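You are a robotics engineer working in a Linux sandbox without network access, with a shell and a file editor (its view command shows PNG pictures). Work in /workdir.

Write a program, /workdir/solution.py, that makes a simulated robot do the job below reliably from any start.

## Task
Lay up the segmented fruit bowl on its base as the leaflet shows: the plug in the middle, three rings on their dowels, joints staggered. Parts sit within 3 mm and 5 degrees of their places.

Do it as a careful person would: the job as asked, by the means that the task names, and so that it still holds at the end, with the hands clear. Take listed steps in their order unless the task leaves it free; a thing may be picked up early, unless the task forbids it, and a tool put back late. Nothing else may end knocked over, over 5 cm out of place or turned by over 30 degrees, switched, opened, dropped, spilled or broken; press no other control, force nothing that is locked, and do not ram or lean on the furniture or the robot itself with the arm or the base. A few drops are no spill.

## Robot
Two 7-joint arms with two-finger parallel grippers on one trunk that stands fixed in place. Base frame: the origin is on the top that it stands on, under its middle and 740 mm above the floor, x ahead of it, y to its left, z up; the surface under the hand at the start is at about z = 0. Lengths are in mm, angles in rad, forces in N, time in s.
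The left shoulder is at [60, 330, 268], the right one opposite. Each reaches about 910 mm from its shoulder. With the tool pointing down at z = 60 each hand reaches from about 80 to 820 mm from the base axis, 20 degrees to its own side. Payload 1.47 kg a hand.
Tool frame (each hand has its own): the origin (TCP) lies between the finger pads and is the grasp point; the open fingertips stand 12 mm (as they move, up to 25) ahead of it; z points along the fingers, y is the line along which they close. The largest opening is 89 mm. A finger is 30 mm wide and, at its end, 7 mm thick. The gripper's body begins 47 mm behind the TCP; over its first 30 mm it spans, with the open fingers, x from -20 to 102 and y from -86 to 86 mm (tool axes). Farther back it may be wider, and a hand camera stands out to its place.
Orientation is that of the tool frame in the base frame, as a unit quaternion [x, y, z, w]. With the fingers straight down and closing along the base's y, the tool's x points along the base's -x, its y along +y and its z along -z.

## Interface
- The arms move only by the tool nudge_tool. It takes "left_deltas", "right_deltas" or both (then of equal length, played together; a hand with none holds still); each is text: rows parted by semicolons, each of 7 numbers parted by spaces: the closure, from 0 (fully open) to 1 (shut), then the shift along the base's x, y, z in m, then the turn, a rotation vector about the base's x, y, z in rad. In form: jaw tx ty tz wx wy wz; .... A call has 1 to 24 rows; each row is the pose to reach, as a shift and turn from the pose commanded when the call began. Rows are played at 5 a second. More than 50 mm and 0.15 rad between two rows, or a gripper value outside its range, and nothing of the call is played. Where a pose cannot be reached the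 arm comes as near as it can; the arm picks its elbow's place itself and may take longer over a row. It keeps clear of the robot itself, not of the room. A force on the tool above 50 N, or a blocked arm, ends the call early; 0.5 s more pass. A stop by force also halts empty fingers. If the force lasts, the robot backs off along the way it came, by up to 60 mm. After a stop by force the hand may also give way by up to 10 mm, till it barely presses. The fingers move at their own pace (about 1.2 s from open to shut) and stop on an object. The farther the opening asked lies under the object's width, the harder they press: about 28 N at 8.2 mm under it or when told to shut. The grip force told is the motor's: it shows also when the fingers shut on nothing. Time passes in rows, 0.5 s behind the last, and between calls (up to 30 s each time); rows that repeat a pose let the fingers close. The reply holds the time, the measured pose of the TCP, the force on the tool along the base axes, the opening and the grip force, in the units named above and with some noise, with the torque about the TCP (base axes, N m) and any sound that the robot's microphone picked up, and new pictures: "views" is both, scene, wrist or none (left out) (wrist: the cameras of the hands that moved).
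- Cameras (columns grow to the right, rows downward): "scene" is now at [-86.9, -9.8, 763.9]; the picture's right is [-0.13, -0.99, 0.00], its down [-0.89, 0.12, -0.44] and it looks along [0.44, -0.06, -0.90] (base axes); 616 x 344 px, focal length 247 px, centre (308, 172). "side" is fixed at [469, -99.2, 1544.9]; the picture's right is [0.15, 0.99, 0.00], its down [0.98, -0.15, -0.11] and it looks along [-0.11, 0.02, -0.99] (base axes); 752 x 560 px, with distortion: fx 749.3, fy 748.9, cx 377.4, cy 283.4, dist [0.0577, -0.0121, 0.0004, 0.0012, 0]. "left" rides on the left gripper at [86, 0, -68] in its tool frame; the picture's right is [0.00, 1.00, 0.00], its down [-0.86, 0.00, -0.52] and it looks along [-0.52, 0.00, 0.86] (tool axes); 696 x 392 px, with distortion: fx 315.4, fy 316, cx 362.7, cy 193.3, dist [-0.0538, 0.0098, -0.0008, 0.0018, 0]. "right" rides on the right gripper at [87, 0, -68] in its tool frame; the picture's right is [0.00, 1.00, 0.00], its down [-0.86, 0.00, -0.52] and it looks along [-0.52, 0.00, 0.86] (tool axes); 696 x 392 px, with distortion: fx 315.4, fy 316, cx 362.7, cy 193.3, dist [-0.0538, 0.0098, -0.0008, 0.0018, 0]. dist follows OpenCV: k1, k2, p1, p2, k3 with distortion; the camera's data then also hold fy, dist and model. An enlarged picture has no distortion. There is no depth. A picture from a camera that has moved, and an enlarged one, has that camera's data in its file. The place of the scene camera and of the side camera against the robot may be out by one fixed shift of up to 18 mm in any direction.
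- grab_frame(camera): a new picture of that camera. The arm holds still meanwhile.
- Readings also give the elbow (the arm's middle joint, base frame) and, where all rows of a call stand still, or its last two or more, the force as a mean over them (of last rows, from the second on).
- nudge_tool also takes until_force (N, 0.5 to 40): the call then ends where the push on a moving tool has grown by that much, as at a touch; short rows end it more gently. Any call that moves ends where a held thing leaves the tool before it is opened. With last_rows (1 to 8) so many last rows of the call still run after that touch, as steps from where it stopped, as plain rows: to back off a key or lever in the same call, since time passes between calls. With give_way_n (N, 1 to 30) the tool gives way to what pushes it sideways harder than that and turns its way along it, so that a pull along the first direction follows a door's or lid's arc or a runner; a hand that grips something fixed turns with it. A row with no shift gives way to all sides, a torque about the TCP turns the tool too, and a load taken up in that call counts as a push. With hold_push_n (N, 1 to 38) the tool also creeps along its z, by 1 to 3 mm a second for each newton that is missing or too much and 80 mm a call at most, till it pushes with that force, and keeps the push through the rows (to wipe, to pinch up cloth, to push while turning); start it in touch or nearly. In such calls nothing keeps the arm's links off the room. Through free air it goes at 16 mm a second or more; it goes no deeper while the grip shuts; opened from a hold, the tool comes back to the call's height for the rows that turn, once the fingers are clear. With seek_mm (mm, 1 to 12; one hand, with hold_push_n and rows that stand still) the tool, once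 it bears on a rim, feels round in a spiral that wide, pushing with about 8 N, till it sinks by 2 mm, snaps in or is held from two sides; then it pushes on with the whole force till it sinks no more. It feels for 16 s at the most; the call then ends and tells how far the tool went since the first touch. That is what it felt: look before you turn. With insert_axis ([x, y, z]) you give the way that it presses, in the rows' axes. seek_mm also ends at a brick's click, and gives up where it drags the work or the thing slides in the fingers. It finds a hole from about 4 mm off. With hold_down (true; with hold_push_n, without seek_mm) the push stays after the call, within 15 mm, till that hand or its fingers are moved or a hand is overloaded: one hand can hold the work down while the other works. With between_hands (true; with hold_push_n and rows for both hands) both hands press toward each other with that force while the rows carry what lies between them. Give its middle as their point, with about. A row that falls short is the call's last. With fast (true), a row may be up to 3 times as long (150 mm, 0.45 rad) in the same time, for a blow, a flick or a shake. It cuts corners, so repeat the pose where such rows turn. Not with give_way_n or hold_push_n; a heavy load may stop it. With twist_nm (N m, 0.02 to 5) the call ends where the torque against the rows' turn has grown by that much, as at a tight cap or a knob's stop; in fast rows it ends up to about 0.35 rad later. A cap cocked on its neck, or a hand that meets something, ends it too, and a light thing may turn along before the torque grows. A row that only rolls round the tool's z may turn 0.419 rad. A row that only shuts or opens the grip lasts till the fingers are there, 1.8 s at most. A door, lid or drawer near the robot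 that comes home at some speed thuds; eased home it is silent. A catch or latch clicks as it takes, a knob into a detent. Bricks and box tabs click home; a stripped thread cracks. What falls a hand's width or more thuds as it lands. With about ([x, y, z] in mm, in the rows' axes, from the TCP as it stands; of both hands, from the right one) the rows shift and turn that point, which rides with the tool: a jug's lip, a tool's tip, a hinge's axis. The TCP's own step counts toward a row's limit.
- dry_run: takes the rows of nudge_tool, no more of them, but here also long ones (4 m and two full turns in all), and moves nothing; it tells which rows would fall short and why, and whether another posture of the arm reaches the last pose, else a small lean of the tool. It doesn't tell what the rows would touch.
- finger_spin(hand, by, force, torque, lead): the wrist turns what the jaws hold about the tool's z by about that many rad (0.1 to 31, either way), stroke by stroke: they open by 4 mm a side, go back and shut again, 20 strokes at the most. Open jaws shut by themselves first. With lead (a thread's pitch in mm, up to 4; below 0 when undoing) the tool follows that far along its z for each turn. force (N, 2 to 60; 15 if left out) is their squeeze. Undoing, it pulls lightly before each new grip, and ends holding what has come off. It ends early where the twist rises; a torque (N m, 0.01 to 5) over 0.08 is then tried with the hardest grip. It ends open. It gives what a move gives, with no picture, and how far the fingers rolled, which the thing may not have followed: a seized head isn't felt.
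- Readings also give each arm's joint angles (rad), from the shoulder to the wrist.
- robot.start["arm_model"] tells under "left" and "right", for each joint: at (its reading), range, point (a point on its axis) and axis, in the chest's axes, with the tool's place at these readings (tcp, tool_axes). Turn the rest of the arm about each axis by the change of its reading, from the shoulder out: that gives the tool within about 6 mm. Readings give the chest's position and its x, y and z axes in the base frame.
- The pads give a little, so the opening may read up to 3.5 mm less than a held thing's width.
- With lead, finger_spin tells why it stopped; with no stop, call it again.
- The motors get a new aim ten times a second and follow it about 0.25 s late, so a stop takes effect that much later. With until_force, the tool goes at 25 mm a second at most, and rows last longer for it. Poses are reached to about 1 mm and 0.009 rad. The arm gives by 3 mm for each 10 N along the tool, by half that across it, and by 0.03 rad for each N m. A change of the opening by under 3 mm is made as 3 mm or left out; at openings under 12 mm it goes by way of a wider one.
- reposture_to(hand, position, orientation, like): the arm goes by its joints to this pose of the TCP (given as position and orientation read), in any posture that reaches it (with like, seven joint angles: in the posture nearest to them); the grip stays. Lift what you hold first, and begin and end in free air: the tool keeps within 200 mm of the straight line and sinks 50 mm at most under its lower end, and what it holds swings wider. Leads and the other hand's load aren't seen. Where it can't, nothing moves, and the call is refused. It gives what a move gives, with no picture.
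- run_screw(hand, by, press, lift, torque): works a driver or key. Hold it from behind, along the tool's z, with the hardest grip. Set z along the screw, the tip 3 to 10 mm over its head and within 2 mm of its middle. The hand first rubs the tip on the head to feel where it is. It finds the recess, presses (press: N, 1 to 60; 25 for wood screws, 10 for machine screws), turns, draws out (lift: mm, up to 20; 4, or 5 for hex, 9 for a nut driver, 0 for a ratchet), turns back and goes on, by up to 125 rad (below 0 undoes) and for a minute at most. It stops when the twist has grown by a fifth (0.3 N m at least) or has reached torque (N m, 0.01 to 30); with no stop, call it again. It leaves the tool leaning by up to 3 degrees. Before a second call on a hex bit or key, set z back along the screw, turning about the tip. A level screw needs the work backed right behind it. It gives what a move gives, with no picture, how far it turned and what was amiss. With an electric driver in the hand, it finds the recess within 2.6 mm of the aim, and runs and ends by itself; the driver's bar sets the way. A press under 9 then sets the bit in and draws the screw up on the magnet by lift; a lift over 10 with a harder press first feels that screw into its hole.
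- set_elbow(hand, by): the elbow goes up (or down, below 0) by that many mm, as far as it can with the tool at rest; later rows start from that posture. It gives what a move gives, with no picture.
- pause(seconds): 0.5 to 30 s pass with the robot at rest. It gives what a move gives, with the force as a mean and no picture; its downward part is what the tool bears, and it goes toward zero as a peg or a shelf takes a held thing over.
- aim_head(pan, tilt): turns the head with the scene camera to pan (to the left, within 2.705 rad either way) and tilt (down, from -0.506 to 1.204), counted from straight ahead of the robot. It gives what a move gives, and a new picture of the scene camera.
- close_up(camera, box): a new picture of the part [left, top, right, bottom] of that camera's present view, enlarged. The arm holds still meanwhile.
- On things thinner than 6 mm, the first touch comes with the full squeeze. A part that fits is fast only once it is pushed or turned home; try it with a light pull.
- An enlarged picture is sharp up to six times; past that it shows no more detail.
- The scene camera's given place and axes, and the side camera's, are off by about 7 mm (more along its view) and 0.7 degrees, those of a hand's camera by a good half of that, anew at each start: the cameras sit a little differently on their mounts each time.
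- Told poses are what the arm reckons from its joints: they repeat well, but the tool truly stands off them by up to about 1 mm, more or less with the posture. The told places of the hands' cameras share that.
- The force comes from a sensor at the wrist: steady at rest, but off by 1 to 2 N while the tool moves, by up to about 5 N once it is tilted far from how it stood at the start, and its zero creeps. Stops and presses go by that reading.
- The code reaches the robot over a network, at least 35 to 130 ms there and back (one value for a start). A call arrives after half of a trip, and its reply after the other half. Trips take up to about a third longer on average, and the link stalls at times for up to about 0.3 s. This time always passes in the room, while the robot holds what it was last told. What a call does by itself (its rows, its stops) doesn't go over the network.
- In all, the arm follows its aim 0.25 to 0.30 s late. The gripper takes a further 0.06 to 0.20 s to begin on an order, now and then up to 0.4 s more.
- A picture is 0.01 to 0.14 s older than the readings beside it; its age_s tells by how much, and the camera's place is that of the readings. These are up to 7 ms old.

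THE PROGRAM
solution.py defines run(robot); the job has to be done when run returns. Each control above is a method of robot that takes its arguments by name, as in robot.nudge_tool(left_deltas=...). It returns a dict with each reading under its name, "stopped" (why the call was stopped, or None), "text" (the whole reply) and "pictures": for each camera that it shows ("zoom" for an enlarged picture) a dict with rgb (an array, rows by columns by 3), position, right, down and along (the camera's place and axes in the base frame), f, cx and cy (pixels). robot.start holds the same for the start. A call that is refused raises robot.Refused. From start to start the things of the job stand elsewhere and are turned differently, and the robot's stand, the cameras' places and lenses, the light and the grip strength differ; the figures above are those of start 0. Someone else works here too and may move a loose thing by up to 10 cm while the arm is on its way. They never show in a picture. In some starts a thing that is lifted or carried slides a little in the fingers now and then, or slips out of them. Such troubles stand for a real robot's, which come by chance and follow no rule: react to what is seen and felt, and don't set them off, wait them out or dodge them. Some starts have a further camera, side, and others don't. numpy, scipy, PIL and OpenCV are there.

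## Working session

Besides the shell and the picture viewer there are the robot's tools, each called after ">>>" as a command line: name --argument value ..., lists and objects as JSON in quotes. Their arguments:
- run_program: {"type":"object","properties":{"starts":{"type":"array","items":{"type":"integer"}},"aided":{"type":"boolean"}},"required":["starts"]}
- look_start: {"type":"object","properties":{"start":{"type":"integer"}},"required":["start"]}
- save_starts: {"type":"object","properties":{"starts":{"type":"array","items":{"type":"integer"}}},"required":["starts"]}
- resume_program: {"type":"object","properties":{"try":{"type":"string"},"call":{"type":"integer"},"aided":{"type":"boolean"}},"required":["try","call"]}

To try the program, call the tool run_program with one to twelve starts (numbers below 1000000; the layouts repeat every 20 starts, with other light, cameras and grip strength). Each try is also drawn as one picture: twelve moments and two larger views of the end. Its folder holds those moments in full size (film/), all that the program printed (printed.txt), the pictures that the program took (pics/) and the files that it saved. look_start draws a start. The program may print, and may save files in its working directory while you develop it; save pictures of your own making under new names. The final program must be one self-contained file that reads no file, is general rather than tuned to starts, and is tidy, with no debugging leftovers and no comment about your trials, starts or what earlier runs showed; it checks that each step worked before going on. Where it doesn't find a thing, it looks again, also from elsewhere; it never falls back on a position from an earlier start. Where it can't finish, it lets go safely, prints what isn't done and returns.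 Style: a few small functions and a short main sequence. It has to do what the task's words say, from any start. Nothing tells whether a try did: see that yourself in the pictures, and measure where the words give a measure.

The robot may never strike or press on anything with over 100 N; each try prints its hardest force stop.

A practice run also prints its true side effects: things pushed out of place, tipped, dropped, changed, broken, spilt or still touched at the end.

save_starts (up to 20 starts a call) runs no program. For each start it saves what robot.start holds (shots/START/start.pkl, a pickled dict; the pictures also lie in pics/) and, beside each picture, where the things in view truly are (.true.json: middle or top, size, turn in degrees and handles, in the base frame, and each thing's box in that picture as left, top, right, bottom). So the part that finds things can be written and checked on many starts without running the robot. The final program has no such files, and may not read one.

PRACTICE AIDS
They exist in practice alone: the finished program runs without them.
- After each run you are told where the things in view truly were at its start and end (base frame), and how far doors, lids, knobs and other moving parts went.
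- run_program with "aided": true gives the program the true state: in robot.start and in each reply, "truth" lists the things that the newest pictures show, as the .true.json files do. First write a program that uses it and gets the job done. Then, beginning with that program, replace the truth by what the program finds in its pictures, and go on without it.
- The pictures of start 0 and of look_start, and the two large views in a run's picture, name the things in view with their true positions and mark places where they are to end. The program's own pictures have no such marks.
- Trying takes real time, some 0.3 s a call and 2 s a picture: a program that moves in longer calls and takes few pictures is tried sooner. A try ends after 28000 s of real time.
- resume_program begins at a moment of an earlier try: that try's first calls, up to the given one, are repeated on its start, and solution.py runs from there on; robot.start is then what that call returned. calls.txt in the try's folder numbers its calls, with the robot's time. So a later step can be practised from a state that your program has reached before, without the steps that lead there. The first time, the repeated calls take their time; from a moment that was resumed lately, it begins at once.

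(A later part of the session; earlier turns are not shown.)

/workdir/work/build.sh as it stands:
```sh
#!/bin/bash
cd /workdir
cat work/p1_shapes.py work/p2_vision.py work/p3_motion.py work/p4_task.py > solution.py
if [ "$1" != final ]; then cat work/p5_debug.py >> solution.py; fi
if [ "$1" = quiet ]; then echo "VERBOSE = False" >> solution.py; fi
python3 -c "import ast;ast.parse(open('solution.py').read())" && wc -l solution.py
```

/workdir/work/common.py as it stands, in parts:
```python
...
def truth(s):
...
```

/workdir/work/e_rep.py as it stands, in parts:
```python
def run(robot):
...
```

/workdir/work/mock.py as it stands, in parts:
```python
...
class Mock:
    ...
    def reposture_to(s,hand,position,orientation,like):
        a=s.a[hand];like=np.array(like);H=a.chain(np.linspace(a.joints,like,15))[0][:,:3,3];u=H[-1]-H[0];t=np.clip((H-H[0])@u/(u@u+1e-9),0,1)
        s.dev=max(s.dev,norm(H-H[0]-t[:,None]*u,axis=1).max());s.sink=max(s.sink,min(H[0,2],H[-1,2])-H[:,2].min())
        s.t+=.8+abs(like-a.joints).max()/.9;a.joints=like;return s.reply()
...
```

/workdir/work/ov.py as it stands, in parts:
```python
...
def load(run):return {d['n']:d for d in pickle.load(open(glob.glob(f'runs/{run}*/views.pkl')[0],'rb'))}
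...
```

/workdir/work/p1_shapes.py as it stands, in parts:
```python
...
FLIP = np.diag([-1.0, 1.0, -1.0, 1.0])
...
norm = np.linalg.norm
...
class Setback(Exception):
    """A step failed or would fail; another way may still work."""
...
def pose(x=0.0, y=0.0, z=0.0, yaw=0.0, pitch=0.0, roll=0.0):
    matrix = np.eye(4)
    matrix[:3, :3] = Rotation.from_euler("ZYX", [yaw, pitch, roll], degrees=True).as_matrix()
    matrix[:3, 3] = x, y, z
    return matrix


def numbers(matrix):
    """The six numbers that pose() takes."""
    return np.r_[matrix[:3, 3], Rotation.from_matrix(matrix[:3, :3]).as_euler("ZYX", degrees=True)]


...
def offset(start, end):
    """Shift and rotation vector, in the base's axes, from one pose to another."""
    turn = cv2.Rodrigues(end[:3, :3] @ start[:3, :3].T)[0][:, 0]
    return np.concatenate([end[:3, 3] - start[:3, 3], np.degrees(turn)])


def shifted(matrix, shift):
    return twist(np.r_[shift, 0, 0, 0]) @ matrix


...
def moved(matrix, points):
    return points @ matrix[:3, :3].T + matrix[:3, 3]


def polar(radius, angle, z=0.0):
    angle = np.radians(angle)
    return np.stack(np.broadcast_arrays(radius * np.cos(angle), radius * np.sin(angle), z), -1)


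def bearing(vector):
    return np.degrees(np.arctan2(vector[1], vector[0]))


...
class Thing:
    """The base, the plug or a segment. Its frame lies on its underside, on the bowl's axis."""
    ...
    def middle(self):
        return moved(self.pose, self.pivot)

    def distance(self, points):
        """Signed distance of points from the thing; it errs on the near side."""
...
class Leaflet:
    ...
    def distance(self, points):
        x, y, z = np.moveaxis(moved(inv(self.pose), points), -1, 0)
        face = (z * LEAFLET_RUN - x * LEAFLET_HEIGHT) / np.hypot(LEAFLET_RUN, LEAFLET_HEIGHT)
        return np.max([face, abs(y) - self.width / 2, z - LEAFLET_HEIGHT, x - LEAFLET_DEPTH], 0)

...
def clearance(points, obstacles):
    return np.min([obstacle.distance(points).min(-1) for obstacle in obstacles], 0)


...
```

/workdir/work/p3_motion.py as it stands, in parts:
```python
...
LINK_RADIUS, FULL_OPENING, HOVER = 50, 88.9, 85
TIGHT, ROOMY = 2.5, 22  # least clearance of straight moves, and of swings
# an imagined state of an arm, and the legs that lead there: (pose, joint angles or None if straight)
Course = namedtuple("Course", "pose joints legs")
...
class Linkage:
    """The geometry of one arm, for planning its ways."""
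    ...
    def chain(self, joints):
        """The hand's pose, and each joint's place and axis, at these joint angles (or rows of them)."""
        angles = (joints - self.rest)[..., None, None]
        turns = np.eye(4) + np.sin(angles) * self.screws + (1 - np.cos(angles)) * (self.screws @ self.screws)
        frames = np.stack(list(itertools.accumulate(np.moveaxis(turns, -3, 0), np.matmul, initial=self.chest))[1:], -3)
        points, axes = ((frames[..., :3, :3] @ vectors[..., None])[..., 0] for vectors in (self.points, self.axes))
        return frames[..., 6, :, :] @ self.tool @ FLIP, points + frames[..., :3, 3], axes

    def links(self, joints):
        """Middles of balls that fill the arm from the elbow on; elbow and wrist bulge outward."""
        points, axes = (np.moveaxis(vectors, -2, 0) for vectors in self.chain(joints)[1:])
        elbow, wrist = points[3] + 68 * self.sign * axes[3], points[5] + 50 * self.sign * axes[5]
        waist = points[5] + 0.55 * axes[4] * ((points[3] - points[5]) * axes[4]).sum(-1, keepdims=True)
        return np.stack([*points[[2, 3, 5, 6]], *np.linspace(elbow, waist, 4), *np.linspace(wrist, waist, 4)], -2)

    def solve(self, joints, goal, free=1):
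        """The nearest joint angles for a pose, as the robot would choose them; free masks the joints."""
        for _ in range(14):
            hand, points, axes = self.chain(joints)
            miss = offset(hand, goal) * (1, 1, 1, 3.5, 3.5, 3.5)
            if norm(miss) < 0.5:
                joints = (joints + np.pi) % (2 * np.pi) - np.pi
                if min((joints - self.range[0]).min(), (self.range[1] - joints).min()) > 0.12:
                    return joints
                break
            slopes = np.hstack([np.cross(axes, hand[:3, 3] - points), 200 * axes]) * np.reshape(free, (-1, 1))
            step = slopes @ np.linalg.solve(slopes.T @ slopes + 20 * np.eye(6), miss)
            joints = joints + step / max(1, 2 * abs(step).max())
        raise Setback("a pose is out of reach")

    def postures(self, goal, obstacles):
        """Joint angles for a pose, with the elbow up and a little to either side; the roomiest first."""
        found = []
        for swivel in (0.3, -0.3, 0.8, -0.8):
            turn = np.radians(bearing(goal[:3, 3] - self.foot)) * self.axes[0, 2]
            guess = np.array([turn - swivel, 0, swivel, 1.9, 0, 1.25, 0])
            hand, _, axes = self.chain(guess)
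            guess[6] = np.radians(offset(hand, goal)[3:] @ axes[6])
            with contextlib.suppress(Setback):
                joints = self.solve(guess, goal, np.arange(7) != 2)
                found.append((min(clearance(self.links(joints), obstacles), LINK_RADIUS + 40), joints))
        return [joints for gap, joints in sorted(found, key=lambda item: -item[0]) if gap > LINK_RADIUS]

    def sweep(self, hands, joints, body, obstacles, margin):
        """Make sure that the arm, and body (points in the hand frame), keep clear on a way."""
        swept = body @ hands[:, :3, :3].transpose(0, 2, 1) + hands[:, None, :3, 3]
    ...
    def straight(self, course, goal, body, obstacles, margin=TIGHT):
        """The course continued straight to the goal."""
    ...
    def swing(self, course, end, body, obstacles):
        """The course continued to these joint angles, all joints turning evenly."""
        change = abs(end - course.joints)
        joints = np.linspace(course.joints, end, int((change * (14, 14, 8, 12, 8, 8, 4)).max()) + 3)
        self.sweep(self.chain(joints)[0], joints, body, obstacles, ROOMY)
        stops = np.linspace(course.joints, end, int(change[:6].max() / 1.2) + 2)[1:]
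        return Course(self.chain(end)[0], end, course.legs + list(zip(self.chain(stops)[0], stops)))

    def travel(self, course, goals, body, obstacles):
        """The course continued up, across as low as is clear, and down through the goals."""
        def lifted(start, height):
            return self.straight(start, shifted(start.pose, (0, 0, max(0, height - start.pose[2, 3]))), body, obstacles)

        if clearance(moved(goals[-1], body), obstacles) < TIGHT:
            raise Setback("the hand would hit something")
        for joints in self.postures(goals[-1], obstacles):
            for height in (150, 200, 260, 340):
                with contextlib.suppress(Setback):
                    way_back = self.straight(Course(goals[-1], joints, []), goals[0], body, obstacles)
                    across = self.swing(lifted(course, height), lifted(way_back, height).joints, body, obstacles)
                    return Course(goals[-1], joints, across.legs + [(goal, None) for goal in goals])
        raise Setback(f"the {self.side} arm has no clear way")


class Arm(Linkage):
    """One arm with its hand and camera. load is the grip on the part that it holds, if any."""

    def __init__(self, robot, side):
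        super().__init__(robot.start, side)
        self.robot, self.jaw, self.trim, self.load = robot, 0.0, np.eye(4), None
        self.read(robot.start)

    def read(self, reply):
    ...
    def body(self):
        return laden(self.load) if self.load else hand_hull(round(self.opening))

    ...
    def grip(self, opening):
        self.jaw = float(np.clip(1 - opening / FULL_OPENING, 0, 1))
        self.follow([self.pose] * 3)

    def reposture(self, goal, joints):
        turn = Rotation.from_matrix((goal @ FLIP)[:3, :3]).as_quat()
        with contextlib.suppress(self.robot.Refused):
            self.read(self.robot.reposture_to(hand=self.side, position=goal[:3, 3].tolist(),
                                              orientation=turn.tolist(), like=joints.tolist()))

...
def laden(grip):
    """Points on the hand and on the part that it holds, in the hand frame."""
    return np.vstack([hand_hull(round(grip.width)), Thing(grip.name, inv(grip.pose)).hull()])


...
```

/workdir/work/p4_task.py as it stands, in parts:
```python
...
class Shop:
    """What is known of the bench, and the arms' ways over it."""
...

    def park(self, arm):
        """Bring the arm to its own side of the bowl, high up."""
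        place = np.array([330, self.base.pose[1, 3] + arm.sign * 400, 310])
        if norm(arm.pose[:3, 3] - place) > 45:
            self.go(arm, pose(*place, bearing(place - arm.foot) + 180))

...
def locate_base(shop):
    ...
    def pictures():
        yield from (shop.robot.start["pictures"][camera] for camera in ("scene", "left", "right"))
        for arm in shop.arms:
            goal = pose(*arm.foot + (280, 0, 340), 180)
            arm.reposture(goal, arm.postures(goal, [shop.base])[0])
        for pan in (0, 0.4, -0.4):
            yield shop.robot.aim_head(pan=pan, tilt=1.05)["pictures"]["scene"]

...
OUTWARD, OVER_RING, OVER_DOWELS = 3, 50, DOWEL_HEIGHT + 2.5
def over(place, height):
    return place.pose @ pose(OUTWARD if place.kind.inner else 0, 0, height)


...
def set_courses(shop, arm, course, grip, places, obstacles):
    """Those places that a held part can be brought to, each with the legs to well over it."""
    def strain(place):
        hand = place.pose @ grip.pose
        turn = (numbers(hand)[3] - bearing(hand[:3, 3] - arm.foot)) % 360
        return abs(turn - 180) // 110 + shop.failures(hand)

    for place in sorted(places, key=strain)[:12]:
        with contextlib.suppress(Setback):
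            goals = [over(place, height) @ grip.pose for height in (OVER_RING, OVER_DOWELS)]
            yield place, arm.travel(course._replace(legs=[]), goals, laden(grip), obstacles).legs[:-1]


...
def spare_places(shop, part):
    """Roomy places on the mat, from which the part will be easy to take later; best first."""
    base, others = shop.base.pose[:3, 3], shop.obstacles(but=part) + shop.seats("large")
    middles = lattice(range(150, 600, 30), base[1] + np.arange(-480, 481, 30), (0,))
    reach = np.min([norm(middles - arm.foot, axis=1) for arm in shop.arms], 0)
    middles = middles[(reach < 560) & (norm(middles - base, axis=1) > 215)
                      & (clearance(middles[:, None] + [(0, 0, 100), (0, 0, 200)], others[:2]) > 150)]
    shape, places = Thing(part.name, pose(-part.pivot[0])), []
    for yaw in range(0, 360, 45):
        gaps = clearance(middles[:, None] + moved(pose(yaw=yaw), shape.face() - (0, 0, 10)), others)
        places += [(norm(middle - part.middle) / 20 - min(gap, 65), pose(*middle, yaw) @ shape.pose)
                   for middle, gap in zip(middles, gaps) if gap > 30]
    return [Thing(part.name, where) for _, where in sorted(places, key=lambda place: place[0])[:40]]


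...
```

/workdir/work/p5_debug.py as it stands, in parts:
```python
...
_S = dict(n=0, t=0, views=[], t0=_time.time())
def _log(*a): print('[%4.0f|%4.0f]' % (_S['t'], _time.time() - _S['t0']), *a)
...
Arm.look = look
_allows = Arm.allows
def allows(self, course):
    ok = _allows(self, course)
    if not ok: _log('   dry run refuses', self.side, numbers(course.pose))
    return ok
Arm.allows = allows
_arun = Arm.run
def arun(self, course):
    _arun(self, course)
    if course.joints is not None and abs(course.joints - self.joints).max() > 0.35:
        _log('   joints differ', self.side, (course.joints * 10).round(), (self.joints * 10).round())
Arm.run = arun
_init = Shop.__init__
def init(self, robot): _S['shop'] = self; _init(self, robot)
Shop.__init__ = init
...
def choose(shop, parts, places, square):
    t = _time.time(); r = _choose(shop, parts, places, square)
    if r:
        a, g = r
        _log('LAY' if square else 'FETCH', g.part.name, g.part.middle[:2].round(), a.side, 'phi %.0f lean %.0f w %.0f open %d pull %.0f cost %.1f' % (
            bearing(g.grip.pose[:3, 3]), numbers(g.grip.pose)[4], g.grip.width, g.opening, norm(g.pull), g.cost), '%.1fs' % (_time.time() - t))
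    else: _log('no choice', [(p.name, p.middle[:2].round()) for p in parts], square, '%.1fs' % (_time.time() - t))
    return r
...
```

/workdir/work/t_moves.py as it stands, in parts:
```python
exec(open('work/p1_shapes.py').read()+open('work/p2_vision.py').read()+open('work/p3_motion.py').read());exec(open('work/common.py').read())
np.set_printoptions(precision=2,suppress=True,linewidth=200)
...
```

```bash
cd /workdir/work && cat > t_why.py <<'EOF'
exec(open('/workdir/work/mock.py').read().split("if __name__=='__main__'")[0])
import collections,signal,traceback
WHY=collections.Counter()
_sw=Linkage.sweep
def sweep(self,hands,joints,body,obstacles,margin):
    try:return _sw(self,hands,joints,body,obstacles,margin)
    except Setback as e:
        w=str(e);nm=lambda o:getattr(o,'name',type(o).__name__)
        if 'hand would' in w:
            sw=np.array([moved(st,body) for st in hands]);o=min(obstacles,key=lambda o:o.distance(sw).min());w='hand-'+nm(o)
        else:
            L=self.links(joints);o=min(obstacles,key=lambda o:o.distance(L).min());d=o.distance(L)
            w='link%d-'%(d.argmin()%12)+nm(o)
        WHY[f'{self.side[0]} m{margin} {w}']+=1;raise
Linkage.sweep=sweep
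_po=Linkage.postures
def postures(self,goal,obstacles):
    r=_po(self,goal,obstacles)
    if not r:WHY[self.side[0]+(' links' if _po(self,goal,[Thing('plug',pose(9000))]) else ' reach')]+=1
    return r
Linkage.postures=postures
_choose=choose
def choose(shop,parts,places,square):
    WHY.clear();t=time.time();r=_choose(shop,parts,places,square)
    if not r or time.time()-t>3:print('  ',bool(r),'%.0fs'%(time.time()-t),square,[(p.name,p.middle[:2]) for p in parts],len(places),dict(WHY.most_common(6)),flush=True)
    return r
_go=Shop.go
def go(self,arm,goal):
    WHY.clear()
    try:_go(self,arm,goal)
    except Setback: print('  go',arm.side,numbers(goal),dict(WHY.most_common(4)));raise
Shop.go=go
_carry=carry
def carry(shop,arm,places):
    WHY.clear();r=_carry(shop,arm,places)
    if r is None:print('  carry',len(places),dict(WHY.most_common(4)))
    return r
def bye(*a):print('timeout',dict(WHY.most_common(6)),LOG);sys.exit()
signal.signal(signal.SIGALRM,bye)
for s in map(int,sys.argv[1:]):
    signal.alarm(100)
    LOG=[];t0=time.time();PARTS,LEAF=truth(s);LEAF.width+=8;BASE=BASES[s]
    r=Mock(pickle.load(open(f'/workdir/shots/{s}/start.pkl','rb')));run(r)
    print(s,'cpu %.0f robot %.0f dev %.0f sink %.0f'%(time.time()-t0,r.t,r.dev,r.sink),'; '.join(l for l in LOG if l[0]!='c' and l[0]!='l')[:400],flush=True)
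EOF
(timeout 300 python3 t_why.py 0 1 11 13 > o1.txt 2>&1 &) ; timeout 300 python3 t_why.py 9 3 > o2.txt 2>&1; cut -c1-330 o1.txt o2.txt | uniq -c | head -60
```

```text
      1    False 3s True [('large', array([  62., -175.]))] 1 {'l m2.5 hand-Arm': 64, 'l m22 hand-Room': 46, 'l m2.5 link2-Room': 24, 'r reach': 16, 'l m2.5 hand-Room': 16, 'l m22 hand-large': 12}
      1    False 38s False [('large', array([  62., -175.]))] 40 {'l m2.5 hand-Arm': 735, 'l m22 hand-Room': 721, 'l reach': 48, 'l m2.5 link2-Room': 40, 'l m22 hand-Arm': 40, 'r reach': 31}
      1 Not done: no large part was found within reach
      1 0 cpu 51 robot 384 dev 103 sink 13 FETCH medium[440. -61.] r phi-24 lean0 w38 o52 p15 c3.0; FETCH medium[ 422. -218.] r phi0 lean0 w38 o52 p0 c0.0
      1    False 0s True [('small', array([103.,  29.]))] 1 {}
      1    False 1s False [('small', array([103.,  29.]))] 40 {}
      1 Not done: no small part was found within reach
      1 1 cpu 3 robot 127 dev 73 sink 0 
      1   carry 40 {'l reach': 12}
      1 Not done: there is no place to put a part down
      1 11 cpu 2 robot 54 dev 65 sink 0 FETCH medium[327.   5.] l phi23 lean0 w8 o22 p15 c9.9
      4   go right [ 330. -293.  310. -172.    0.    0.] {'r m22 link4-Room': 4}
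      1    False 0s True [('small', array([ 255., -333.]))] 1 {'r reach': 4, 'l links': 4}
      1    False 1s True [('medium', array([187., 430.])), ('medium', array([98., 53.]))] 2 {'l reach': 16, 'r reach': 14, 'r links': 4, 'l links': 4}
      1    False 0s True [('medium', array([98., 53.]))] 1 {'r links': 4, 'l links': 4, 'l reach': 2}
      1 13 cpu 14 robot 427 dev 82 sink 5 FETCH small[ 255. -333.] r phi-11 lean30 w38 o52 p0 c3.0; FETCH medium[187. 430.] l phi-9 lean30 w38 o52 p0 c3.0; FETCH medium[98. 53.] l phi-34 lean0 w38 o52 p0 c2.8
      1    False 2s True [('small', array([ 215., -300.]))] 1 {'l m2.5 hand-Arm': 72, 'l m22 hand-Arm': 42, 'r reach': 12, 'l m22 hand-Room': 4, 'l m2.5 link2-Arm': 2}
      1    True 3s False [('small', array([ 215., -300.]))] 40 {'l m2.5 hand-Arm': 96, 'l m22 hand-Arm': 49, 'r reach': 19, 'l m22 hand-Room': 14, 'l m2.5 link2-Arm': 6, 'r m2.5 link4-Room': 4}
      1    False 1s True [('medium', array([ 51., 191.]))] 1 {'l reach': 8, 'r m2.5 link2-Room': 8, 'r m22 hand-medium': 6, 'r m22 hand-Room': 4, 'r m2.5 hand-Arm': 4, 'r links': 2}
      1    False 25s False [('medium', array([ 51., 191.]))] 40 {'r m2.5 hand-Arm': 584, 'l m22 hand-Room': 274, 'l reach': 86, 'r reach': 46, 'r m22 hand-Room': 42, 'r m2.5 hand-Room': 24}
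      1 Not done: no medium part was found within reach
      1 9 cpu 37 robot 288 dev 86 sink 0 FETCH medium[ 320. -109.] r phi12 lean0 w38 o52 p0 c1.4; FETCH small[ 215. -300.] r phi-30 lean15 w38 o52 p0 c3.5
      1    False 2s True [('medium', array([109., 201.]))] 1 {'r m22 hand-Room': 62, 'r m2.5 hand-Arm': 16, 'r m22 hand-Arm': 10, 'l reach': 8, 'r m22 hand-medium': 8}
      1 timeout {'r m22 hand-Room': 2644, 'r m2.5 hand-Arm': 1179, 'r m22 hand-Arm': 543, 'l m22 hand-Room': 402, 'l reach': 64, 'r m2.5 link7-Room': 28} ['FETCH large[455.  -2.] r phi0 lean0 w33 o47 p15 c1.0', 'lay plug[289. -21.] r phi0 lean0 w30 o44 p15 c2.4']
```

```bash
cd /workdir && ls runs/009_start18 runs/009_start18/pics | head -60; ls runs/006_start1/pics | grep png | head -40; cat work/m.py; ls shots/1/pics
```

```text
runs/009_start18:
calls.txt
film
film.png
pics
printed.txt
solution.py

runs/009_start18/pics:
103_zoom.json
103_zoom.png
000_left.png
000_right.png
000_scene.png
000_side.png
008_left.png
009_zoom.png
012_left.png
014_left.png
019_right.png
021_right.png
024_right.png
import sys,cv2,numpy as np
out,cols=sys.argv[1],int(sys.argv[2])
ims=[cv2.imread(f) for f in sys.argv[3:]]
h=max(i.shape[0] for i in ims);w=max(i.shape[1] for i in ims)
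g=[]
for i,f in zip(ims,sys.argv[3:]):
    c=np.zeros((h,w,3),np.uint8);c[:i.shape[0],:i.shape[1]]=i
    cv2.putText(c,f.split('/')[-1][:-4],(3,14),0,0.5,(0,255,255),1);g.append(c)
while len(g)%cols:g.append(np.zeros_like(g[0]))
cv2.imwrite(out,np.vstack([np.hstack(g[i:i+cols]) for i in range(0,len(g),cols)]))
000_left.json
000_left.png
000_left.true.json
000_right.json
000_right.png
000_right.true.json
000_scene.json
000_scene.png
000_scene.true.json
000_side.json
000_side.png
000_side.true.json
```

```bash
cd /workdir/work && python3 - <<'EOF'
s=open('p3_motion.py').read()
def rep(a,b):
    global s
    assert s.count(a)==1,a
    s=s.replace(a,b)
a=s.index("    def postures(self");b=s.index("    def sweep(self")
s=s[:a]+'''    def postures(self, goal, obstacles):
        """Courses that stand at the goal, with the elbow up and a little to either side; the roomiest first."""
        turn, found = np.radians(bearing(goal[:3, 3] - self.foot)) * self.axes[0, 2], []
        for swivel in (0.3, -0.3, 0.8, -0.8):
            guess = np.array([turn - swivel, 0, swivel, 1.9, 0, 1.25, 0])
            hand, _, axes = self.chain(guess)
            guess[6] = np.radians(offset(hand, goal)[3:] @ axes[6])
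            with contextlib.suppress(Setback):
                found.append(Course(goal, self.solve(guess, goal, np.arange(7) != 2), []))
        return sorted(found, key=lambda course: -min(self.elbow_room(course, obstacles), 40))

    def elbow_room(self, course, obstacles):
        return clearance(self.links(course.joints), obstacles) - LINK_RADIUS

'''+s[b:]
a=s.index("    def travel(self");b=s.index("class Arm(")
s=s[:a]+'''    def exit(self, course, height, body, obstacles):
        """The course continued up to a height and, if it is cramped there, toward the bowl; or None."""
        room = obstacles[0]
        with contextlib.suppress(Setback):
            course = self.straight(course, shifted(course.pose, (0, 0, max(0, height - course.pose[2, 3]))), body, obstacles)
            for _ in range(3):
                if room.distance(moved(course.pose, body)).min() > ROOMY + 15:
                    break
                inward = polar(50, bearing(room.base.middle - course.pose[:3, 3]))
                course = self.straight(course, shifted(course.pose, inward), body, obstacles)
            return course
        return None

    def travels(self, course, errands, body, obstacles):
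        """For each errand (poses to go through straight) that can be reached: its number, and the course."""
        leave = functools.cache(lambda height: self.exit(course, height, body, obstacles))
        for number, goals in enumerate(errands):
            if not any(map(leave, HEIGHTS)) or clearance(moved(goals[-1], body), obstacles) < TIGHT:
                continue
            ends = [end for end in self.postures(goals[-1], obstacles) if self.elbow_room(end, obstacles) > 0]
            for end, height in itertools.product(ends, filter(leave, HEIGHTS)):
                with contextlib.suppress(Setback):
                    back = self.exit(self.straight(end, goals[0], body, obstacles), height, body, obstacles)
                    if back:
                        across = self.swing(leave(height), back.joints, body, obstacles)
                        yield number, end._replace(legs=across.legs + back.legs[-2::-1] + [(goals[-1], None)])
                        break

    def travel(self, course, goals, body, obstacles):
        """The course continued up, across as low as is clear, and down through the goals."""
        for _, found in self.travels(course, [goals], body, obstacles):
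            return found
        raise Setback(f"the {self.side} arm has no clear way")


'''+s[b:]
rep("# an imagined state","HEIGHTS = (150, 200, 260, 340)\n# an imagined state")
open('p3_motion.py','w').write(s)

s=open('p4_task.py').read()
rep('''    for place in sorted(places, key=strain)[:12]:
        with contextlib.suppress(Setback):
            goals = [over(place, height) @ grip.pose for height in (OVER_RING, OVER_DOWELS)]
            yield place, arm.travel(course._replace(legs=[]), goals, laden(grip), obstacles).legs[:-1]
''','''    places = sorted([place for place in places if 200 < norm(place.middle - arm.foot) < 700][:40], key=strain)[:12]
    errands = [[over(place, height) @ grip.pose for height in (OVER_RING, OVER_DOWELS)] for place in places]
    for number, found in arm.travels(course._replace(legs=[]), errands, laden(grip), obstacles):
        yield places[number], found.legs[:-1]
''')
rep("key=lambda place: place[0])[:40]]","key=lambda place: place[0])[:400]]")
rep("arm.reposture(goal, arm.postures(goal, [shop.base])[0])","arm.reposture(goal, arm.postures(goal, [shop.base])[0].joints)")
rep('''    def park(self, arm):''','''    def tuck(self, arm):
        """Turn the elbow to where it has room; the hand stays."""
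        obstacles = self.obstacles(arm)
        if arm.elbow_room(arm.course(), obstacles) < 40:
            with contextlib.suppress(Setback, IndexError):
                arm.run(arm.swing(arm.course(), arm.postures(arm.pose, obstacles)[0].joints, arm.body(), obstacles).legs)

    def park(self, arm):''')
rep('''            self.go(arm, pose(*place, bearing''','''            self.tuck(arm)
            self.go(arm, pose(*place, bearing''')
rep("np.array([330, self.base","np.array([360, self.base")
open('p4_task.py','w').write(s)
s=open('t_why.py').read()
rep("""    if not r:WHY[self.side[0]+(' links' if _po(self,goal,[Thing('plug',pose(9000))]) else ' reach')]+=1""","""    if not r or self.elbow_room(r[0],obstacles)<0:WHY[self.side[0]+(' links' if r else ' reach')]+=1""")
open('t_why.py','w').write(s)
EOF
(timeout 400 python3 t_why.py 0 1 2 4 5 6 7 8 11 13 > o1.txt 2>&1 &) ; timeout 400 python3 t_why.py 9 10 12 14 15 16 17 18 19 3 > o2.txt 2>&1; sleep 5; cut -c1-250 o1.txt o2.txt | grep -v "False [01]s True" | uniq -c | head -70
```

```text
      1 0 cpu 7 robot 417 dev 122 sink 24 FETCH medium[440. -61.] r phi-24 lean0 w38 o52 p15 c3.0; FETCH medium[ 422. -218.] r phi0 lean0 w38 o52 p0 c0.0
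      1    False 0s False [('small', array([103.,  29.]))] 256 {}
      1 Not done: no small part was found within reach
      1 1 cpu 2 robot 126 dev 69 sink 0 
      1 the arm would hit something
      1 2 cpu 6 robot 347 dev 94 sink 3 
      1 4 cpu 8 robot 416 dev 140 sink 25 FETCH large[321. 194.] l phi0 lean0 w33 o47 p15 c1.5; FETCH medium[184. 458.] l phi-9 lean30 w38 o52 p0 c3.0
      1 5 cpu 6 robot 357 dev 89 sink 21 
      1    True 4s True [('small', array([201., 425.])), ('small', array([ 244., -219.]))] 2 {'l m2.5 hand-Arm': 126, 'l m22 hand-Arm': 88, 'r reach': 19, 'l reach': 9, 'r m2.5 link9-Room': 4, 'r m1 link9-Room': 2}
      1 6 cpu 9 robot 351 dev 131 sink 14 
      1 7 cpu 7 robot 373 dev 96 sink 3 FETCH small[462. 120.] l phi-23 lean0 w8 o22 p0 c7.0
      1 8 cpu 6 robot 362 dev 87 sink 6 
      1   carry 2 {'r m22 hand-large': 7, 'r m22 hand-medium': 1}
      1   carry 400 {'r m2.5 link4-Room': 25, 'r m22 hand-large': 12, 'r m2.5 link0-Room': 1}
      1 Not done: there is no place to put a part down
      1   go right [ 360. -293.  310. -173.    0.    0.] {'r m22 hand-large': 1}
      1 11 cpu 9 robot 374 dev 77 sink 17 FETCH medium[327.   5.] l phi23 lean0 w8 o22 p15 c9.9; FETCH small[ 267. -348.] r phi-23 lean30 w38 o52 p0 c4.0
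      1 13 cpu 10 robot 437 dev 157 sink 5 FETCH small[ 255. -333.] r phi-11 lean30 w38 o52 p0 c3.0; FETCH medium[187. 430.] l phi-9 lean30 w38 o52 p0 c3.0; FETCH medium[98. 53.] r phi-34 lean0 w38 o52 p0 c2.8
      1 9 cpu 8 robot 444 dev 108 sink 0 FETCH medium[ 320. -109.] r phi12 lean0 w38 o52 p0 c1.4; FETCH medium[ 51. 191.] r phi24 lean0 w38 o52 p0 c3.1; FETCH large[ 340. -488.] r phi-34 lean0 w33 o47 p0 c2.8
      1 10 cpu 6 robot 354 dev 96 sink 5 
      1 12 cpu 7 robot 401 dev 123 sink 8 FETCH large[ 186. -316.] l phi8 lean30 w33 o47 p0 c3.0
      1 14 cpu 7 robot 374 dev 89 sink 1 FETCH medium[333.  -8.] r phi-23 lean0 w8 o22 p0 c7.0
      1 15 cpu 9 robot 396 dev 104 sink 4 FETCH plug[263. 370.] l phi0 lean15 w30 o44 p0 c1.5
      1 16 cpu 7 robot 346 dev 96 sink 1 
      1    True 9s False [('medium', array([ 460., -127.]))] 135 {'r m2.5 hand-Arm': 940, 'r m22 hand-Arm': 32, 'r links': 21}
      1 17 cpu 17 robot 410 dev 85 sink 5 FETCH medium[ 460. -127.] r phi17 lean15 w38 o52 p15 c3.5; FETCH large[346. -51.] r phi0 lean0 w33 o47 p30 c2.0
      1 18 cpu 6 robot 356 dev 104 sink 22 
      1 19 cpu 6 robot 376 dev 133 sink 22 FETCH small[192. 389.] l phi-11 lean30 w38 o52 p0 c3.0
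      1    False 1s False [('large', array([  69., -431.]))] 400 {'l reach': 27, 'r m2.5 hand-Room': 20, 'r reach': 18, 'r m22 hand-Room': 12}
      1 Not done: no large part was found within reach
      1 3 cpu 7 robot 357 dev 89 sink 1 FETCH large[455.  -2.] r phi0 lean0 w33 o47 p15 c1.0
```

```bash
cd /workdir/work && python3 - <<'EOF'
s=open('p3_motion.py').read()
def rep(a,b):
    global s
    assert s.count(a)==1,a
    s=s.replace(a,b)
a=s.index("    def exit(self");b=s.index("    def travel(self")
s=s[:a]+'''    def exits(self, course, body, obstacles):
        """The course continued up to each of the heights in turn, and aside where the room is cramped."""
        asides = np.vstack([np.zeros(3), polar(45, np.arange(0, 360, 30))])
        for height in HEIGHTS:
            with contextlib.suppress(Setback):
                course = self.straight(course, shifted(course.pose, (0, 0, max(0, height - course.pose[2, 3]))), body, obstacles)
            with contextlib.suppress(Setback):
                for _ in range(2):
                    gaps = obstacles[0].distance(moved(course.pose, body) + asides[:, None]).min(1)
                    if gaps[0] < ROOMY + 15:
                        course = self.straight(course, shifted(course.pose, asides[gaps.argmax()]), body, obstacles)
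            yield course

    def travels(self, course, errands, body, obstacles):
        """For each errand (poses to go through straight) that can be run: its number, and the course."""
        starts = functools.cache(lambda: list(self.exits(course, body, obstacles)))
        for number, goals in enumerate(errands):
            if clearance(np.vstack([moved(goal, body) for goal in goals]), obstacles) < TIGHT:
                continue
            for end in self.postures(goals[-1], obstacles):
                found = self.elbow_room(end, obstacles) > 0 and self.join(starts(), end, goals[0], body, obstacles)
                if found:
                    yield number, found
                    break

    def join(self, starts, end, before, body, obstacles):
        """The lowest clear course from one of the starts to the end, by way of a pose before it; or None."""
        with contextlib.suppress(Setback):
            for start, back in zip(starts, self.exits(self.straight(end, before, body, obstacles), body, obstacles)):
                with contextlib.suppress(Setback):
                    across = self.swing(start, back.joints, body, obstacles)
                    return end._replace(legs=across.legs + back.legs[-2::-1] + [(end.pose, None)])
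        return None

'''+s[b:]
open('p3_motion.py','w').write(s)
EOF
(timeout 400 python3 t_why.py 0 1 2 4 5 6 7 8 11 13 > o1.txt 2>&1 &) ; timeout 400 python3 t_why.py 9 10 12 14 15 16 17 18 19 3 > o2.txt 2>&1; sleep 5; cut -c1-250 o1.txt o2.txt | grep -v "False [01]s True" | uniq -c | head -70
```

```text
      1 0 cpu 8 robot 424 dev 126 sink 13 FETCH medium[440. -61.] r phi-24 lean0 w38 o52 p15 c3.0; FETCH medium[ 422. -218.] r phi0 lean0 w38 o52 p0 c0.0
      1    False 0s False [('small', array([103.,  29.]))] 256 {}
      1 Not done: no small part was found within reach
      1 1 cpu 2 robot 126 dev 69 sink 0 
      1 the arm would hit something
      1 2 cpu 6 robot 354 dev 94 sink 3 
      1    False 3s True [('small', array([ 207., -325.]))] 1 {'l m22 hand-Arm': 156, 'l m2.5 hand-Arm': 55, 'r reach': 21, 'l reach': 6, 'l m2.5 link2-Arm': 5, 'l m2.5 link8-Arm': 3}
      1    True 6s False [('small', array([ 207., -325.]))] 136 {'l m22 hand-Arm': 271, 'l m2.5 hand-Arm': 121, 'r reach': 36, 'l m2.5 link2-Arm': 5, 'l reach': 5, 'l m2.5 link8-Arm': 3}
      1 4 cpu 18 robot 448 dev 163 sink 24 FETCH large[321. 194.] l phi0 lean0 w33 o47 p15 c1.5; FETCH small[ 207. -325.] r phi13 lean30 w38 o52 p0 c5.0; FETCH medium[184. 458.] l phi-9 lean30 w38 o52 p0 c3.0
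      1 5 cpu 6 robot 364 dev 89 sink 21 
      1    True 4s True [('small', array([201., 425.])), ('small', array([ 244., -219.]))] 2 {'l m22 hand-Arm': 200, 'l m2.5 hand-Arm': 106, 'r reach': 19, 'l reach': 9, 'r m1 link9-Room': 2, 'r m2.5 link9-Room': 1}
      1 6 cpu 10 robot 353 dev 131 sink 14 
      1 7 cpu 7 robot 376 dev 96 sink 3 FETCH small[462. 120.] l phi-23 lean0 w8 o22 p0 c7.0
      1 8 cpu 6 robot 365 dev 87 sink 6 
      1   carry 2 {'r m22 hand-large': 32}
      1   carry 400 {'r m22 hand-large': 92, 'r m2.5 link4-Room': 68, 'r m2.5 link0-Room': 1}
      1 Not done: there is no place to put a part down
      1   go right [ 360. -293.  310. -173.    0.    0.] {'r m22 hand-large': 4}
      1 11 cpu 9 robot 374 dev 77 sink 0 FETCH medium[327.   5.] l phi23 lean0 w8 o22 p15 c9.9; FETCH small[ 267. -348.] r phi-23 lean30 w38 o52 p0 c4.0
      1 13 cpu 9 robot 438 dev 157 sink 5 FETCH small[ 255. -333.] r phi-11 lean30 w38 o52 p0 c3.0; FETCH medium[187. 430.] l phi-9 lean30 w38 o52 p0 c3.0; FETCH medium[98. 53.] r phi-34 lean0 w38 o52 p0 c2.8
      1    False 2s True [('small', array([ 215., -300.]))] 1 {'l m22 hand-Arm': 96, 'l m2.5 hand-Arm': 18, 'r reach': 12}
      1 9 cpu 12 robot 446 dev 169 sink 19 FETCH medium[ 320. -109.] r phi12 lean0 w38 o52 p0 c1.4; FETCH small[ 215. -300.] l phi24 lean0 w38 o52 p0 c2.1; FETCH large[ 340. -488.] r phi-34 lean0 w33 o47 p0 c2.8
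      1 10 cpu 6 robot 362 dev 96 sink 5 
      1 12 cpu 10 robot 442 dev 125 sink 11 FETCH large[ 186. -316.] l phi8 lean30 w33 o47 p0 c3.0; FETCH small[  27. -145.] l phi34 lean0 w38 o52 p0 c2.8
      1    True 5s True [('large', array([ 227., -205.]))] 1 {'l m22 hand-Arm': 240, 'l m2.5 hand-Arm': 65, 'r reach': 13, 'r links': 1, 'l m22 hand-large': 1}
      1 14 cpu 11 robot 381 dev 89 sink 8 FETCH medium[333.  -8.] r phi-23 lean0 w8 o22 p0 c7.0
      1 15 cpu 9 robot 398 dev 104 sink 4 FETCH plug[263. 370.] l phi0 lean15 w30 o44 p0 c1.5
      1 16 cpu 7 robot 351 dev 96 sink 1 
      1 17 cpu 8 robot 411 dev 85 sink 0 FETCH medium[ 460. -127.] r phi5 lean15 w38 o52 p15 c2.5; FETCH large[346. -51.] r phi0 lean0 w33 o47 p30 c2.0
      1 18 cpu 6 robot 359 dev 104 sink 1 
      1 19 cpu 7 robot 380 dev 133 sink 9 FETCH small[192. 389.] l phi-11 lean30 w38 o52 p0 c3.0
      1 3 cpu 7 robot 417 dev 89 sink 1 FETCH large[455.  -2.] r phi0 lean0 w33 o47 p15 c1.0; FETCH large[  69. -431.] r phi-42 lean30 w33 o47 p0 c6.2
```

```bash
cd /workdir/work && cat > x.py <<'EOF'
exec(open('/workdir/work/mock.py').read().split("if __name__=='__main__'")[0])
_c=carry
def carry(shop,arm,places):
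    r=_c(shop,arm,places)
    if r is None:
        ob=shop.obstacles(arm)
        print(numbers(arm.pose),(arm.joints*100).round(),arm.elbow_room(arm.course(),ob))
        for z in (0,60,140):
            print(z,[((c.joints*100).round()[:4],round(arm.elbow_room(c,ob))) for c in arm.postures(shifted(arm.pose,(0,0,z)),ob)])
        for c in arm.exits(arm.course(),arm.body(),ob):print(numbers(c.pose),(c.joints*100).round(),arm.elbow_room(c,ob))
        sys.exit()
    return r
s=11;LOG=[];PARTS,LEAF=truth(s);LEAF.width+=8;BASE=BASES[s]
r=Mock(pickle.load(open(f'/workdir/shots/{s}/start.pkl','rb')));run(r)
EOF
timeout 100 python3 x.py
```

```text
[174.  63.  73.  47.  -0.  -0.] [  22.   15.  106.  245.  -23.   62. -251.] 52.41244085342771
0 [(array([ 99.,   8.,  30., 246.]), 53), (array([159.,   8., -30., 246.]), 52), (array([ 48.,  11.,  80., 246.]), 52), (array([210.,  11., -80., 246.]), 52)]
60 [(array([ 99.,  -7.,  30., 241.]), 63), (array([159.,  -7., -30., 241.]), 61), (array([ 48.,  -9.,  80., 241.]), 63), (array([209.,  -9., -80., 241.]), 57)]
140 [(array([ 44., -27.,  80., 228.]), 48), (array([ 97., -19.,  30., 228.]), 34), (array([160., -19., -30., 228.]), 24), (array([214., -27., -80., 228.]), 15)]
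[219.  63. 150.  47.  -0.  -0.] [   5.  -11.  113.  233.   13.   86. -288.] 78.62281820087412
[219.  63. 150.  47.  -0.  -0.] [   5.  -11.  113.  233.   13.   86. -288.] 78.62281820087412
[219.  63. 150.  47.  -0.  -0.] [   5.  -11.  113.  233.   13.   86. -288.] 78.62281820087412
[219.  63. 150.  47.  -0.  -0.] [   5.  -11.  113.  233.   13.   86. -288.] 78.62281820087412
```

```bash
cd /workdir/work && python3 - <<'EOF'
s=open('p3_motion.py').read()
def rep(a,b):
    global s
    assert s.count(a)==1,a
    s=s.replace(a,b)
rep('''    def solve(self, joints, goal, free=1):
        """The nearest joint angles for a pose, as the robot would choose them; free masks the joints."""''','''    def solve(self, joints, goal, free=1, spare=0):
        """The nearest joint angles for a pose, as the robot would choose them; free masks the joints."""''')
rep("(self.range[1] - joints).min()) > 0.12:","(self.range[1] - joints).min()) > spare:")
rep("self.solve(guess, goal, np.arange(7) != 2)","self.solve(guess, goal, np.arange(7) != 2, 0.27)")
open('p3_motion.py','w').write(s)
s=open('p5_debug.py').read()
a=s.index("_allows = ");b=s.index("_init = ")
s=s[:a]+'''_allows = Arm.allows
def allows(self, goal):
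    ok = _allows(self, goal)
    if not ok: _log('   dry run refuses', self.side, numbers(goal))
    return ok
Arm.allows = allows
def reposture(self, goal, joints):
    turn = Rotation.from_matrix((goal @ FLIP)[:3, :3]).as_quat(); t = _S['t']; j = self.joints
    try: self.read(self.robot.reposture_to(hand=self.side, position=goal[:3, 3].tolist(), orientation=turn.tolist(), like=joints.tolist()))
    except self.robot.Refused as e: _log('   REFUSED', self.side, numbers(goal), (j * 10).round(), (joints * 10).round(), str(e)[:200]); return
    late = _S['t'] - t - 0.8 - abs(j - joints).max() / 0.9 - _S.get('cpu', 0)
    if abs(joints - self.joints).max() > 0.3: _log('   joints differ', self.side, (joints * 10).round(), (self.joints * 10).round())
Arm.reposture = reposture
'''+s[b:]
rep("        a, g = r\n","        a, g, _ = r\n")
open('p5_debug.py','w').write(s)
EOF
(timeout 400 python3 t_why.py 0 1 2 4 5 6 7 8 11 13 > o1.txt 2>&1 &) ; timeout 400 python3 t_why.py 9 10 12 14 15 16 17 18 19 3 > o2.txt 2>&1; sleep 5; cut -c1-150 o1.txt o2.txt | grep -v "^   " | uniq -c | head -70; ./build.sh
```

```text
      1 0 cpu 14 robot 487 dev 126 sink 10 FETCH medium[440. -61.] r phi-24 lean0 w38 o52 p15 c3.0; FETCH medium[ 422. -218.] r phi0 lean0 w38 o52 p0 c0.0; FE
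      1 Not done: no small part was found within reach
      1 1 cpu 3 robot 133 dev 69 sink 0 
      1 the arm would hit something
      1 2 cpu 6 robot 353 dev 94 sink 3 
      1 4 cpu 30 robot 448 dev 211 sink 28 FETCH large[321. 194.] l phi0 lean0 w33 o47 p15 c1.5; FETCH small[ 207. -325.] l phi30 lean25 w8 o22 p0 c9.5; FETCH
      1 5 cpu 17 robot 569 dev 89 sink 21 FETCH medium[207. 447.] l phi-39 lean15 w38 o52 p0 c4.3; FETCH medium[210. 497.] l phi-13 lean45 w38 o52 p0 c4.5; FE
      1 6 cpu 27 robot 403 dev 131 sink 17 FETCH small[201. 425.] l phi31 lean25 w8 o22 p0 c9.5; FETCH small[ 244. -219.] l phi24 lean0 w38 o52 p0 c2.0
      1 7 cpu 7 robot 377 dev 96 sink 3 FETCH small[462. 120.] l phi-23 lean0 w8 o22 p0 c7.0
      1 8 cpu 7 robot 405 dev 87 sink 6 FETCH small[216. 402.] l phi11 lean30 w38 o52 p0 c3.0
      1 11 cpu 9 robot 438 dev 113 sink 2 FETCH medium[327.   5.] l phi-23 lean0 w8 o22 p15 c9.9; FETCH small[ 267. -348.] r phi-45 lean30 w38 o52 p0 c5.8; FE
      1   go right [ 360. -293.  310. -173.    0.    0.] {'r m22 link4-Room': 4}
      1 the right arm has no clear way
      1   go right [ 360. -293.  310. -173.    0.    0.] {'r m22 link4-Room': 4}
      1 the right arm has no clear way
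      1   go right [ 360. -293.  310. -173.    0.    0.] {'r m22 link4-Room': 4}
      1 the right arm has no clear way
      1   go right [ 360. -293.  310. -173.    0.    0.] {'r m22 link4-Room': 4}
      1 the right arm has no clear way
      1   go right [ 360. -293.  310. -173.    0.    0.] {'r m22 link4-Room': 4}
      1 the right arm has no clear way
      1   go right [ 360. -293.  310. -173.    0.    0.] {'r m22 link4-Room': 4}
      1 the right arm has no clear way
      1   go right [ 360. -293.  310. -173.    0.    0.] {'r m22 link4-Room': 4}
      1 the right arm has no clear way
      1   go right [ 360. -293.  310. -173.    0.    0.] {'r m22 link4-Room': 4}
      1 the right arm has no clear way
      1   go right [ 360. -293.  310. -173.    0.    0.] {'r m22 link4-Room': 4}
      1 the right arm has no clear way
      1   go right [ 360. -293.  310. -173.    0.    0.] {'r m22 link4-Room': 4}
      1 the right arm has no clear way
      1   go right [ 360. -293.  310. -173.    0.    0.] {'r m22 link4-Room': 4}
      1 the right arm has no clear way
      1   go right [ 360. -293.  310. -173.    0.    0.] {'r m22 link4-Room': 4}
      1 the right arm has no clear way
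      1   go right [ 360. -293.  310. -173.    0.    0.] {'r m22 link4-Room': 4}
      1 the right arm has no clear way
      1   go right [ 360. -293.  310. -173.    0.    0.] {'r m22 link4-Room': 4}
      1 the right arm has no clear way
      1   go right [ 360. -293.  310. -173.    0.    0.] {'r m22 link4-Room': 4}
      1 the right arm has no clear way
      1   go right [ 360. -293.  310. -173.    0.    0.] {'r m22 link4-Room': 4}
      1 the right arm has no clear way
      1   go right [ 360. -293.  310. -173.    0.    0.] {'r m22 link4-Room': 4}
      1 the right arm has no clear way
      1   go right [ 360. -293.  310. -173.    0.    0.] {'r m22 link4-Room': 4}
      1 the right arm has no clear way
      1   go right [ 360. -293.  310. -173.    0.    0.] {'r m22 link4-Room': 4}
      1 the right arm has no clear way
      1   go right [ 360. -293.  310. -173.    0.    0.] {'r m22 link4-Room': 4}
      1 the right arm has no clear way
      1   go right [ 360. -293.  310. -173.    0.    0.] {'r m22 link4-Room': 4}
      1 the right arm has no clear way
      1   go right [ 360. -293.  310. -173.    0.    0.] {'r m22 link4-Room': 4}
      1 the right arm has no clear way
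      1   go right [ 360. -293.  310. -173.    0.    0.] {'r m22 link4-Room': 4}
      1 the right arm has no clear way
      1   go right [ 360. -293.  310. -173.    0.    0.] {'r m22 link4-Room': 4}
      1 the right arm has no clear way
      1   go right [ 360. -293.  310. -173.    0.    0.] {'r m22 link4-Room': 4}
      1 the right arm has no clear way
      1   go right [ 360. -293.  310. -173.    0.    0.] {'r m22 link4-Room': 4}
      1 the right arm has no clear way
      1   go right [ 360. -293.  310. -173.    0.    0.] {'r m22 link4-Room': 4}
      1 the right arm has no clear way
      1   go right [ 360. -293.  310. -173.    0.    0.] {'r m22 link4-Room': 4}
      1 the right arm has no clear way
      1   go right [ 360. -293.  310. -173.    0.    0.] {'r m22 link4-Room': 4}
      1 the right arm has no clear way
      1   go right [ 360. -293.  310. -173.    0.    0.] {'r m22 link4-Room': 4}
1320 solution.py
```

```bash
cd /workdir/work && sed -i 's/np.arange(7) != 2, 0.27)/np.arange(7) != 2, np.r_[[0.08] * 6, 0.27])/; s/if min((joints - self.range\[0\]).min(), (self.range\[1\] - joints).min()) > spare:/if (np.minimum(joints - self.range[0], self.range[1] - joints) > spare).all():/' p3_motion.py && cat > x.py <<'EOF'
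exec(open('/workdir/work/mock.py').read().split("if __name__=='__main__'")[0])
_go=Shop.go
def go(shop,arm,goal):
    try:_go(shop,arm,goal)
    except Setback:
        ob=shop.obstacles(arm)
        print(numbers(arm.pose),(arm.joints*100).round(),arm.elbow_room(arm.course(),ob))
        for g in (arm.pose,goal):
            print([((c.joints*100).round(),round(arm.elbow_room(c,ob))) for c in arm.postures(g,ob)])
        for c in arm.exits(arm.course(),arm.body(),ob):print(numbers(c.pose),(c.joints*100).round(),arm.elbow_room(c,ob))
        sys.exit()
Shop.go=go
s=11;LOG=[];PARTS,LEAF=truth(s);LEAF.width+=8;BASE=BASES[s]
r=Mock(pickle.load(open(f'/workdir/shots/{s}/start.pkl','rb')));run(r)
EOF
timeout 100 python3 x.py; (timeout 400 python3 t_why.py 0 1 2 4 5 6 7 8 11 13 > o1.txt 2>&1 &) ; timeout 400 python3 t_why.py 9 10 12 14 15 16 17 18 19 3 > o2.txt 2>&1; sleep 5; cut -c1-150 o1.txt o2.txt | grep -v "^  " | uniq -c | head -40
```

```text
      1 0 cpu 8 robot 426 dev 126 sink 10 FETCH medium[440. -61.] r phi-24 lean0 w38 o52 p15 c3.0; FETCH medium[ 422. -218.] r phi0 lean0 w38 o52 p0 c0.0
      1 Not done: no small part was found within reach
      1 1 cpu 2 robot 126 dev 69 sink 0 
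      1 the arm would hit something
      1 2 cpu 6 robot 348 dev 139 sink 3 
      1 4 cpu 15 robot 419 dev 163 sink 24 FETCH large[321. 194.] l phi0 lean0 w33 o47 p15 c1.5; FETCH small[ 207. -325.] r phi13 lean30 w38 o52 p0 c5.0
      1 5 cpu 6 robot 365 dev 89 sink 21 
      1 6 cpu 11 robot 350 dev 131 sink 2 
      1 7 cpu 7 robot 375 dev 96 sink 3 FETCH small[462. 120.] l phi-23 lean0 w8 o22 p0 c7.0
      1 8 cpu 6 robot 366 dev 87 sink 6 
      1 11 cpu 10 robot 447 dev 113 sink 0 FETCH medium[327.   5.] l phi-23 lean0 w8 o22 p15 c9.9; FETCH small[ 267. -348.] r phi-23 lean30 w38 o52 p0 c4.0; F
      1 13 cpu 8 robot 417 dev 157 sink 5 FETCH small[ 255. -333.] r phi-11 lean30 w38 o52 p0 c3.0; FETCH medium[98. 53.] r phi-34 lean0 w38 o52 p0 c2.8
      1 9 cpu 12 robot 451 dev 169 sink 23 FETCH medium[ 320. -109.] r phi12 lean0 w38 o52 p0 c1.4; FETCH small[ 215. -300.] l phi24 lean0 w38 o52 p0 c2.1; FE
      1 10 cpu 6 robot 358 dev 108 sink 5 
      1 12 cpu 8 robot 420 dev 123 sink 6 FETCH large[ 186. -316.] l phi8 lean30 w33 o47 p0 c3.0
      1 14 cpu 11 robot 381 dev 89 sink 8 FETCH medium[333.  -8.] r phi-23 lean0 w8 o22 p0 c7.0
      1 15 cpu 15 robot 419 dev 128 sink 4 FETCH plug[263. 370.] l phi20 lean15 w30 o44 p0 c1.5; FETCH small[ 203. -259.] r phi30 lean15 w38 o52 p0 c3.5
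      1 16 cpu 6 robot 354 dev 96 sink 1 
      1 17 cpu 9 robot 437 dev 85 sink 5 FETCH medium[ 460. -127.] r phi5 lean15 w38 o52 p15 c2.5; FETCH large[346. -51.] r phi0 lean0 w33 o47 p30 c2.0; FETCH
      1 18 cpu 7 robot 355 dev 104 sink 1 
      1 19 cpu 7 robot 386 dev 124 sink 22 FETCH small[192. 389.] l phi-30 lean15 w38 o52 p0 c3.5
      1 3 cpu 7 robot 420 dev 89 sink 1 FETCH large[455.  -2.] r phi0 lean0 w33 o47 p15 c1.0; FETCH large[  69. -431.] r phi-42 lean30 w33 o47 p0 c6.2
```

```bash
cd /workdir/work && ./build.sh
```

```text
1320 solution.py
```

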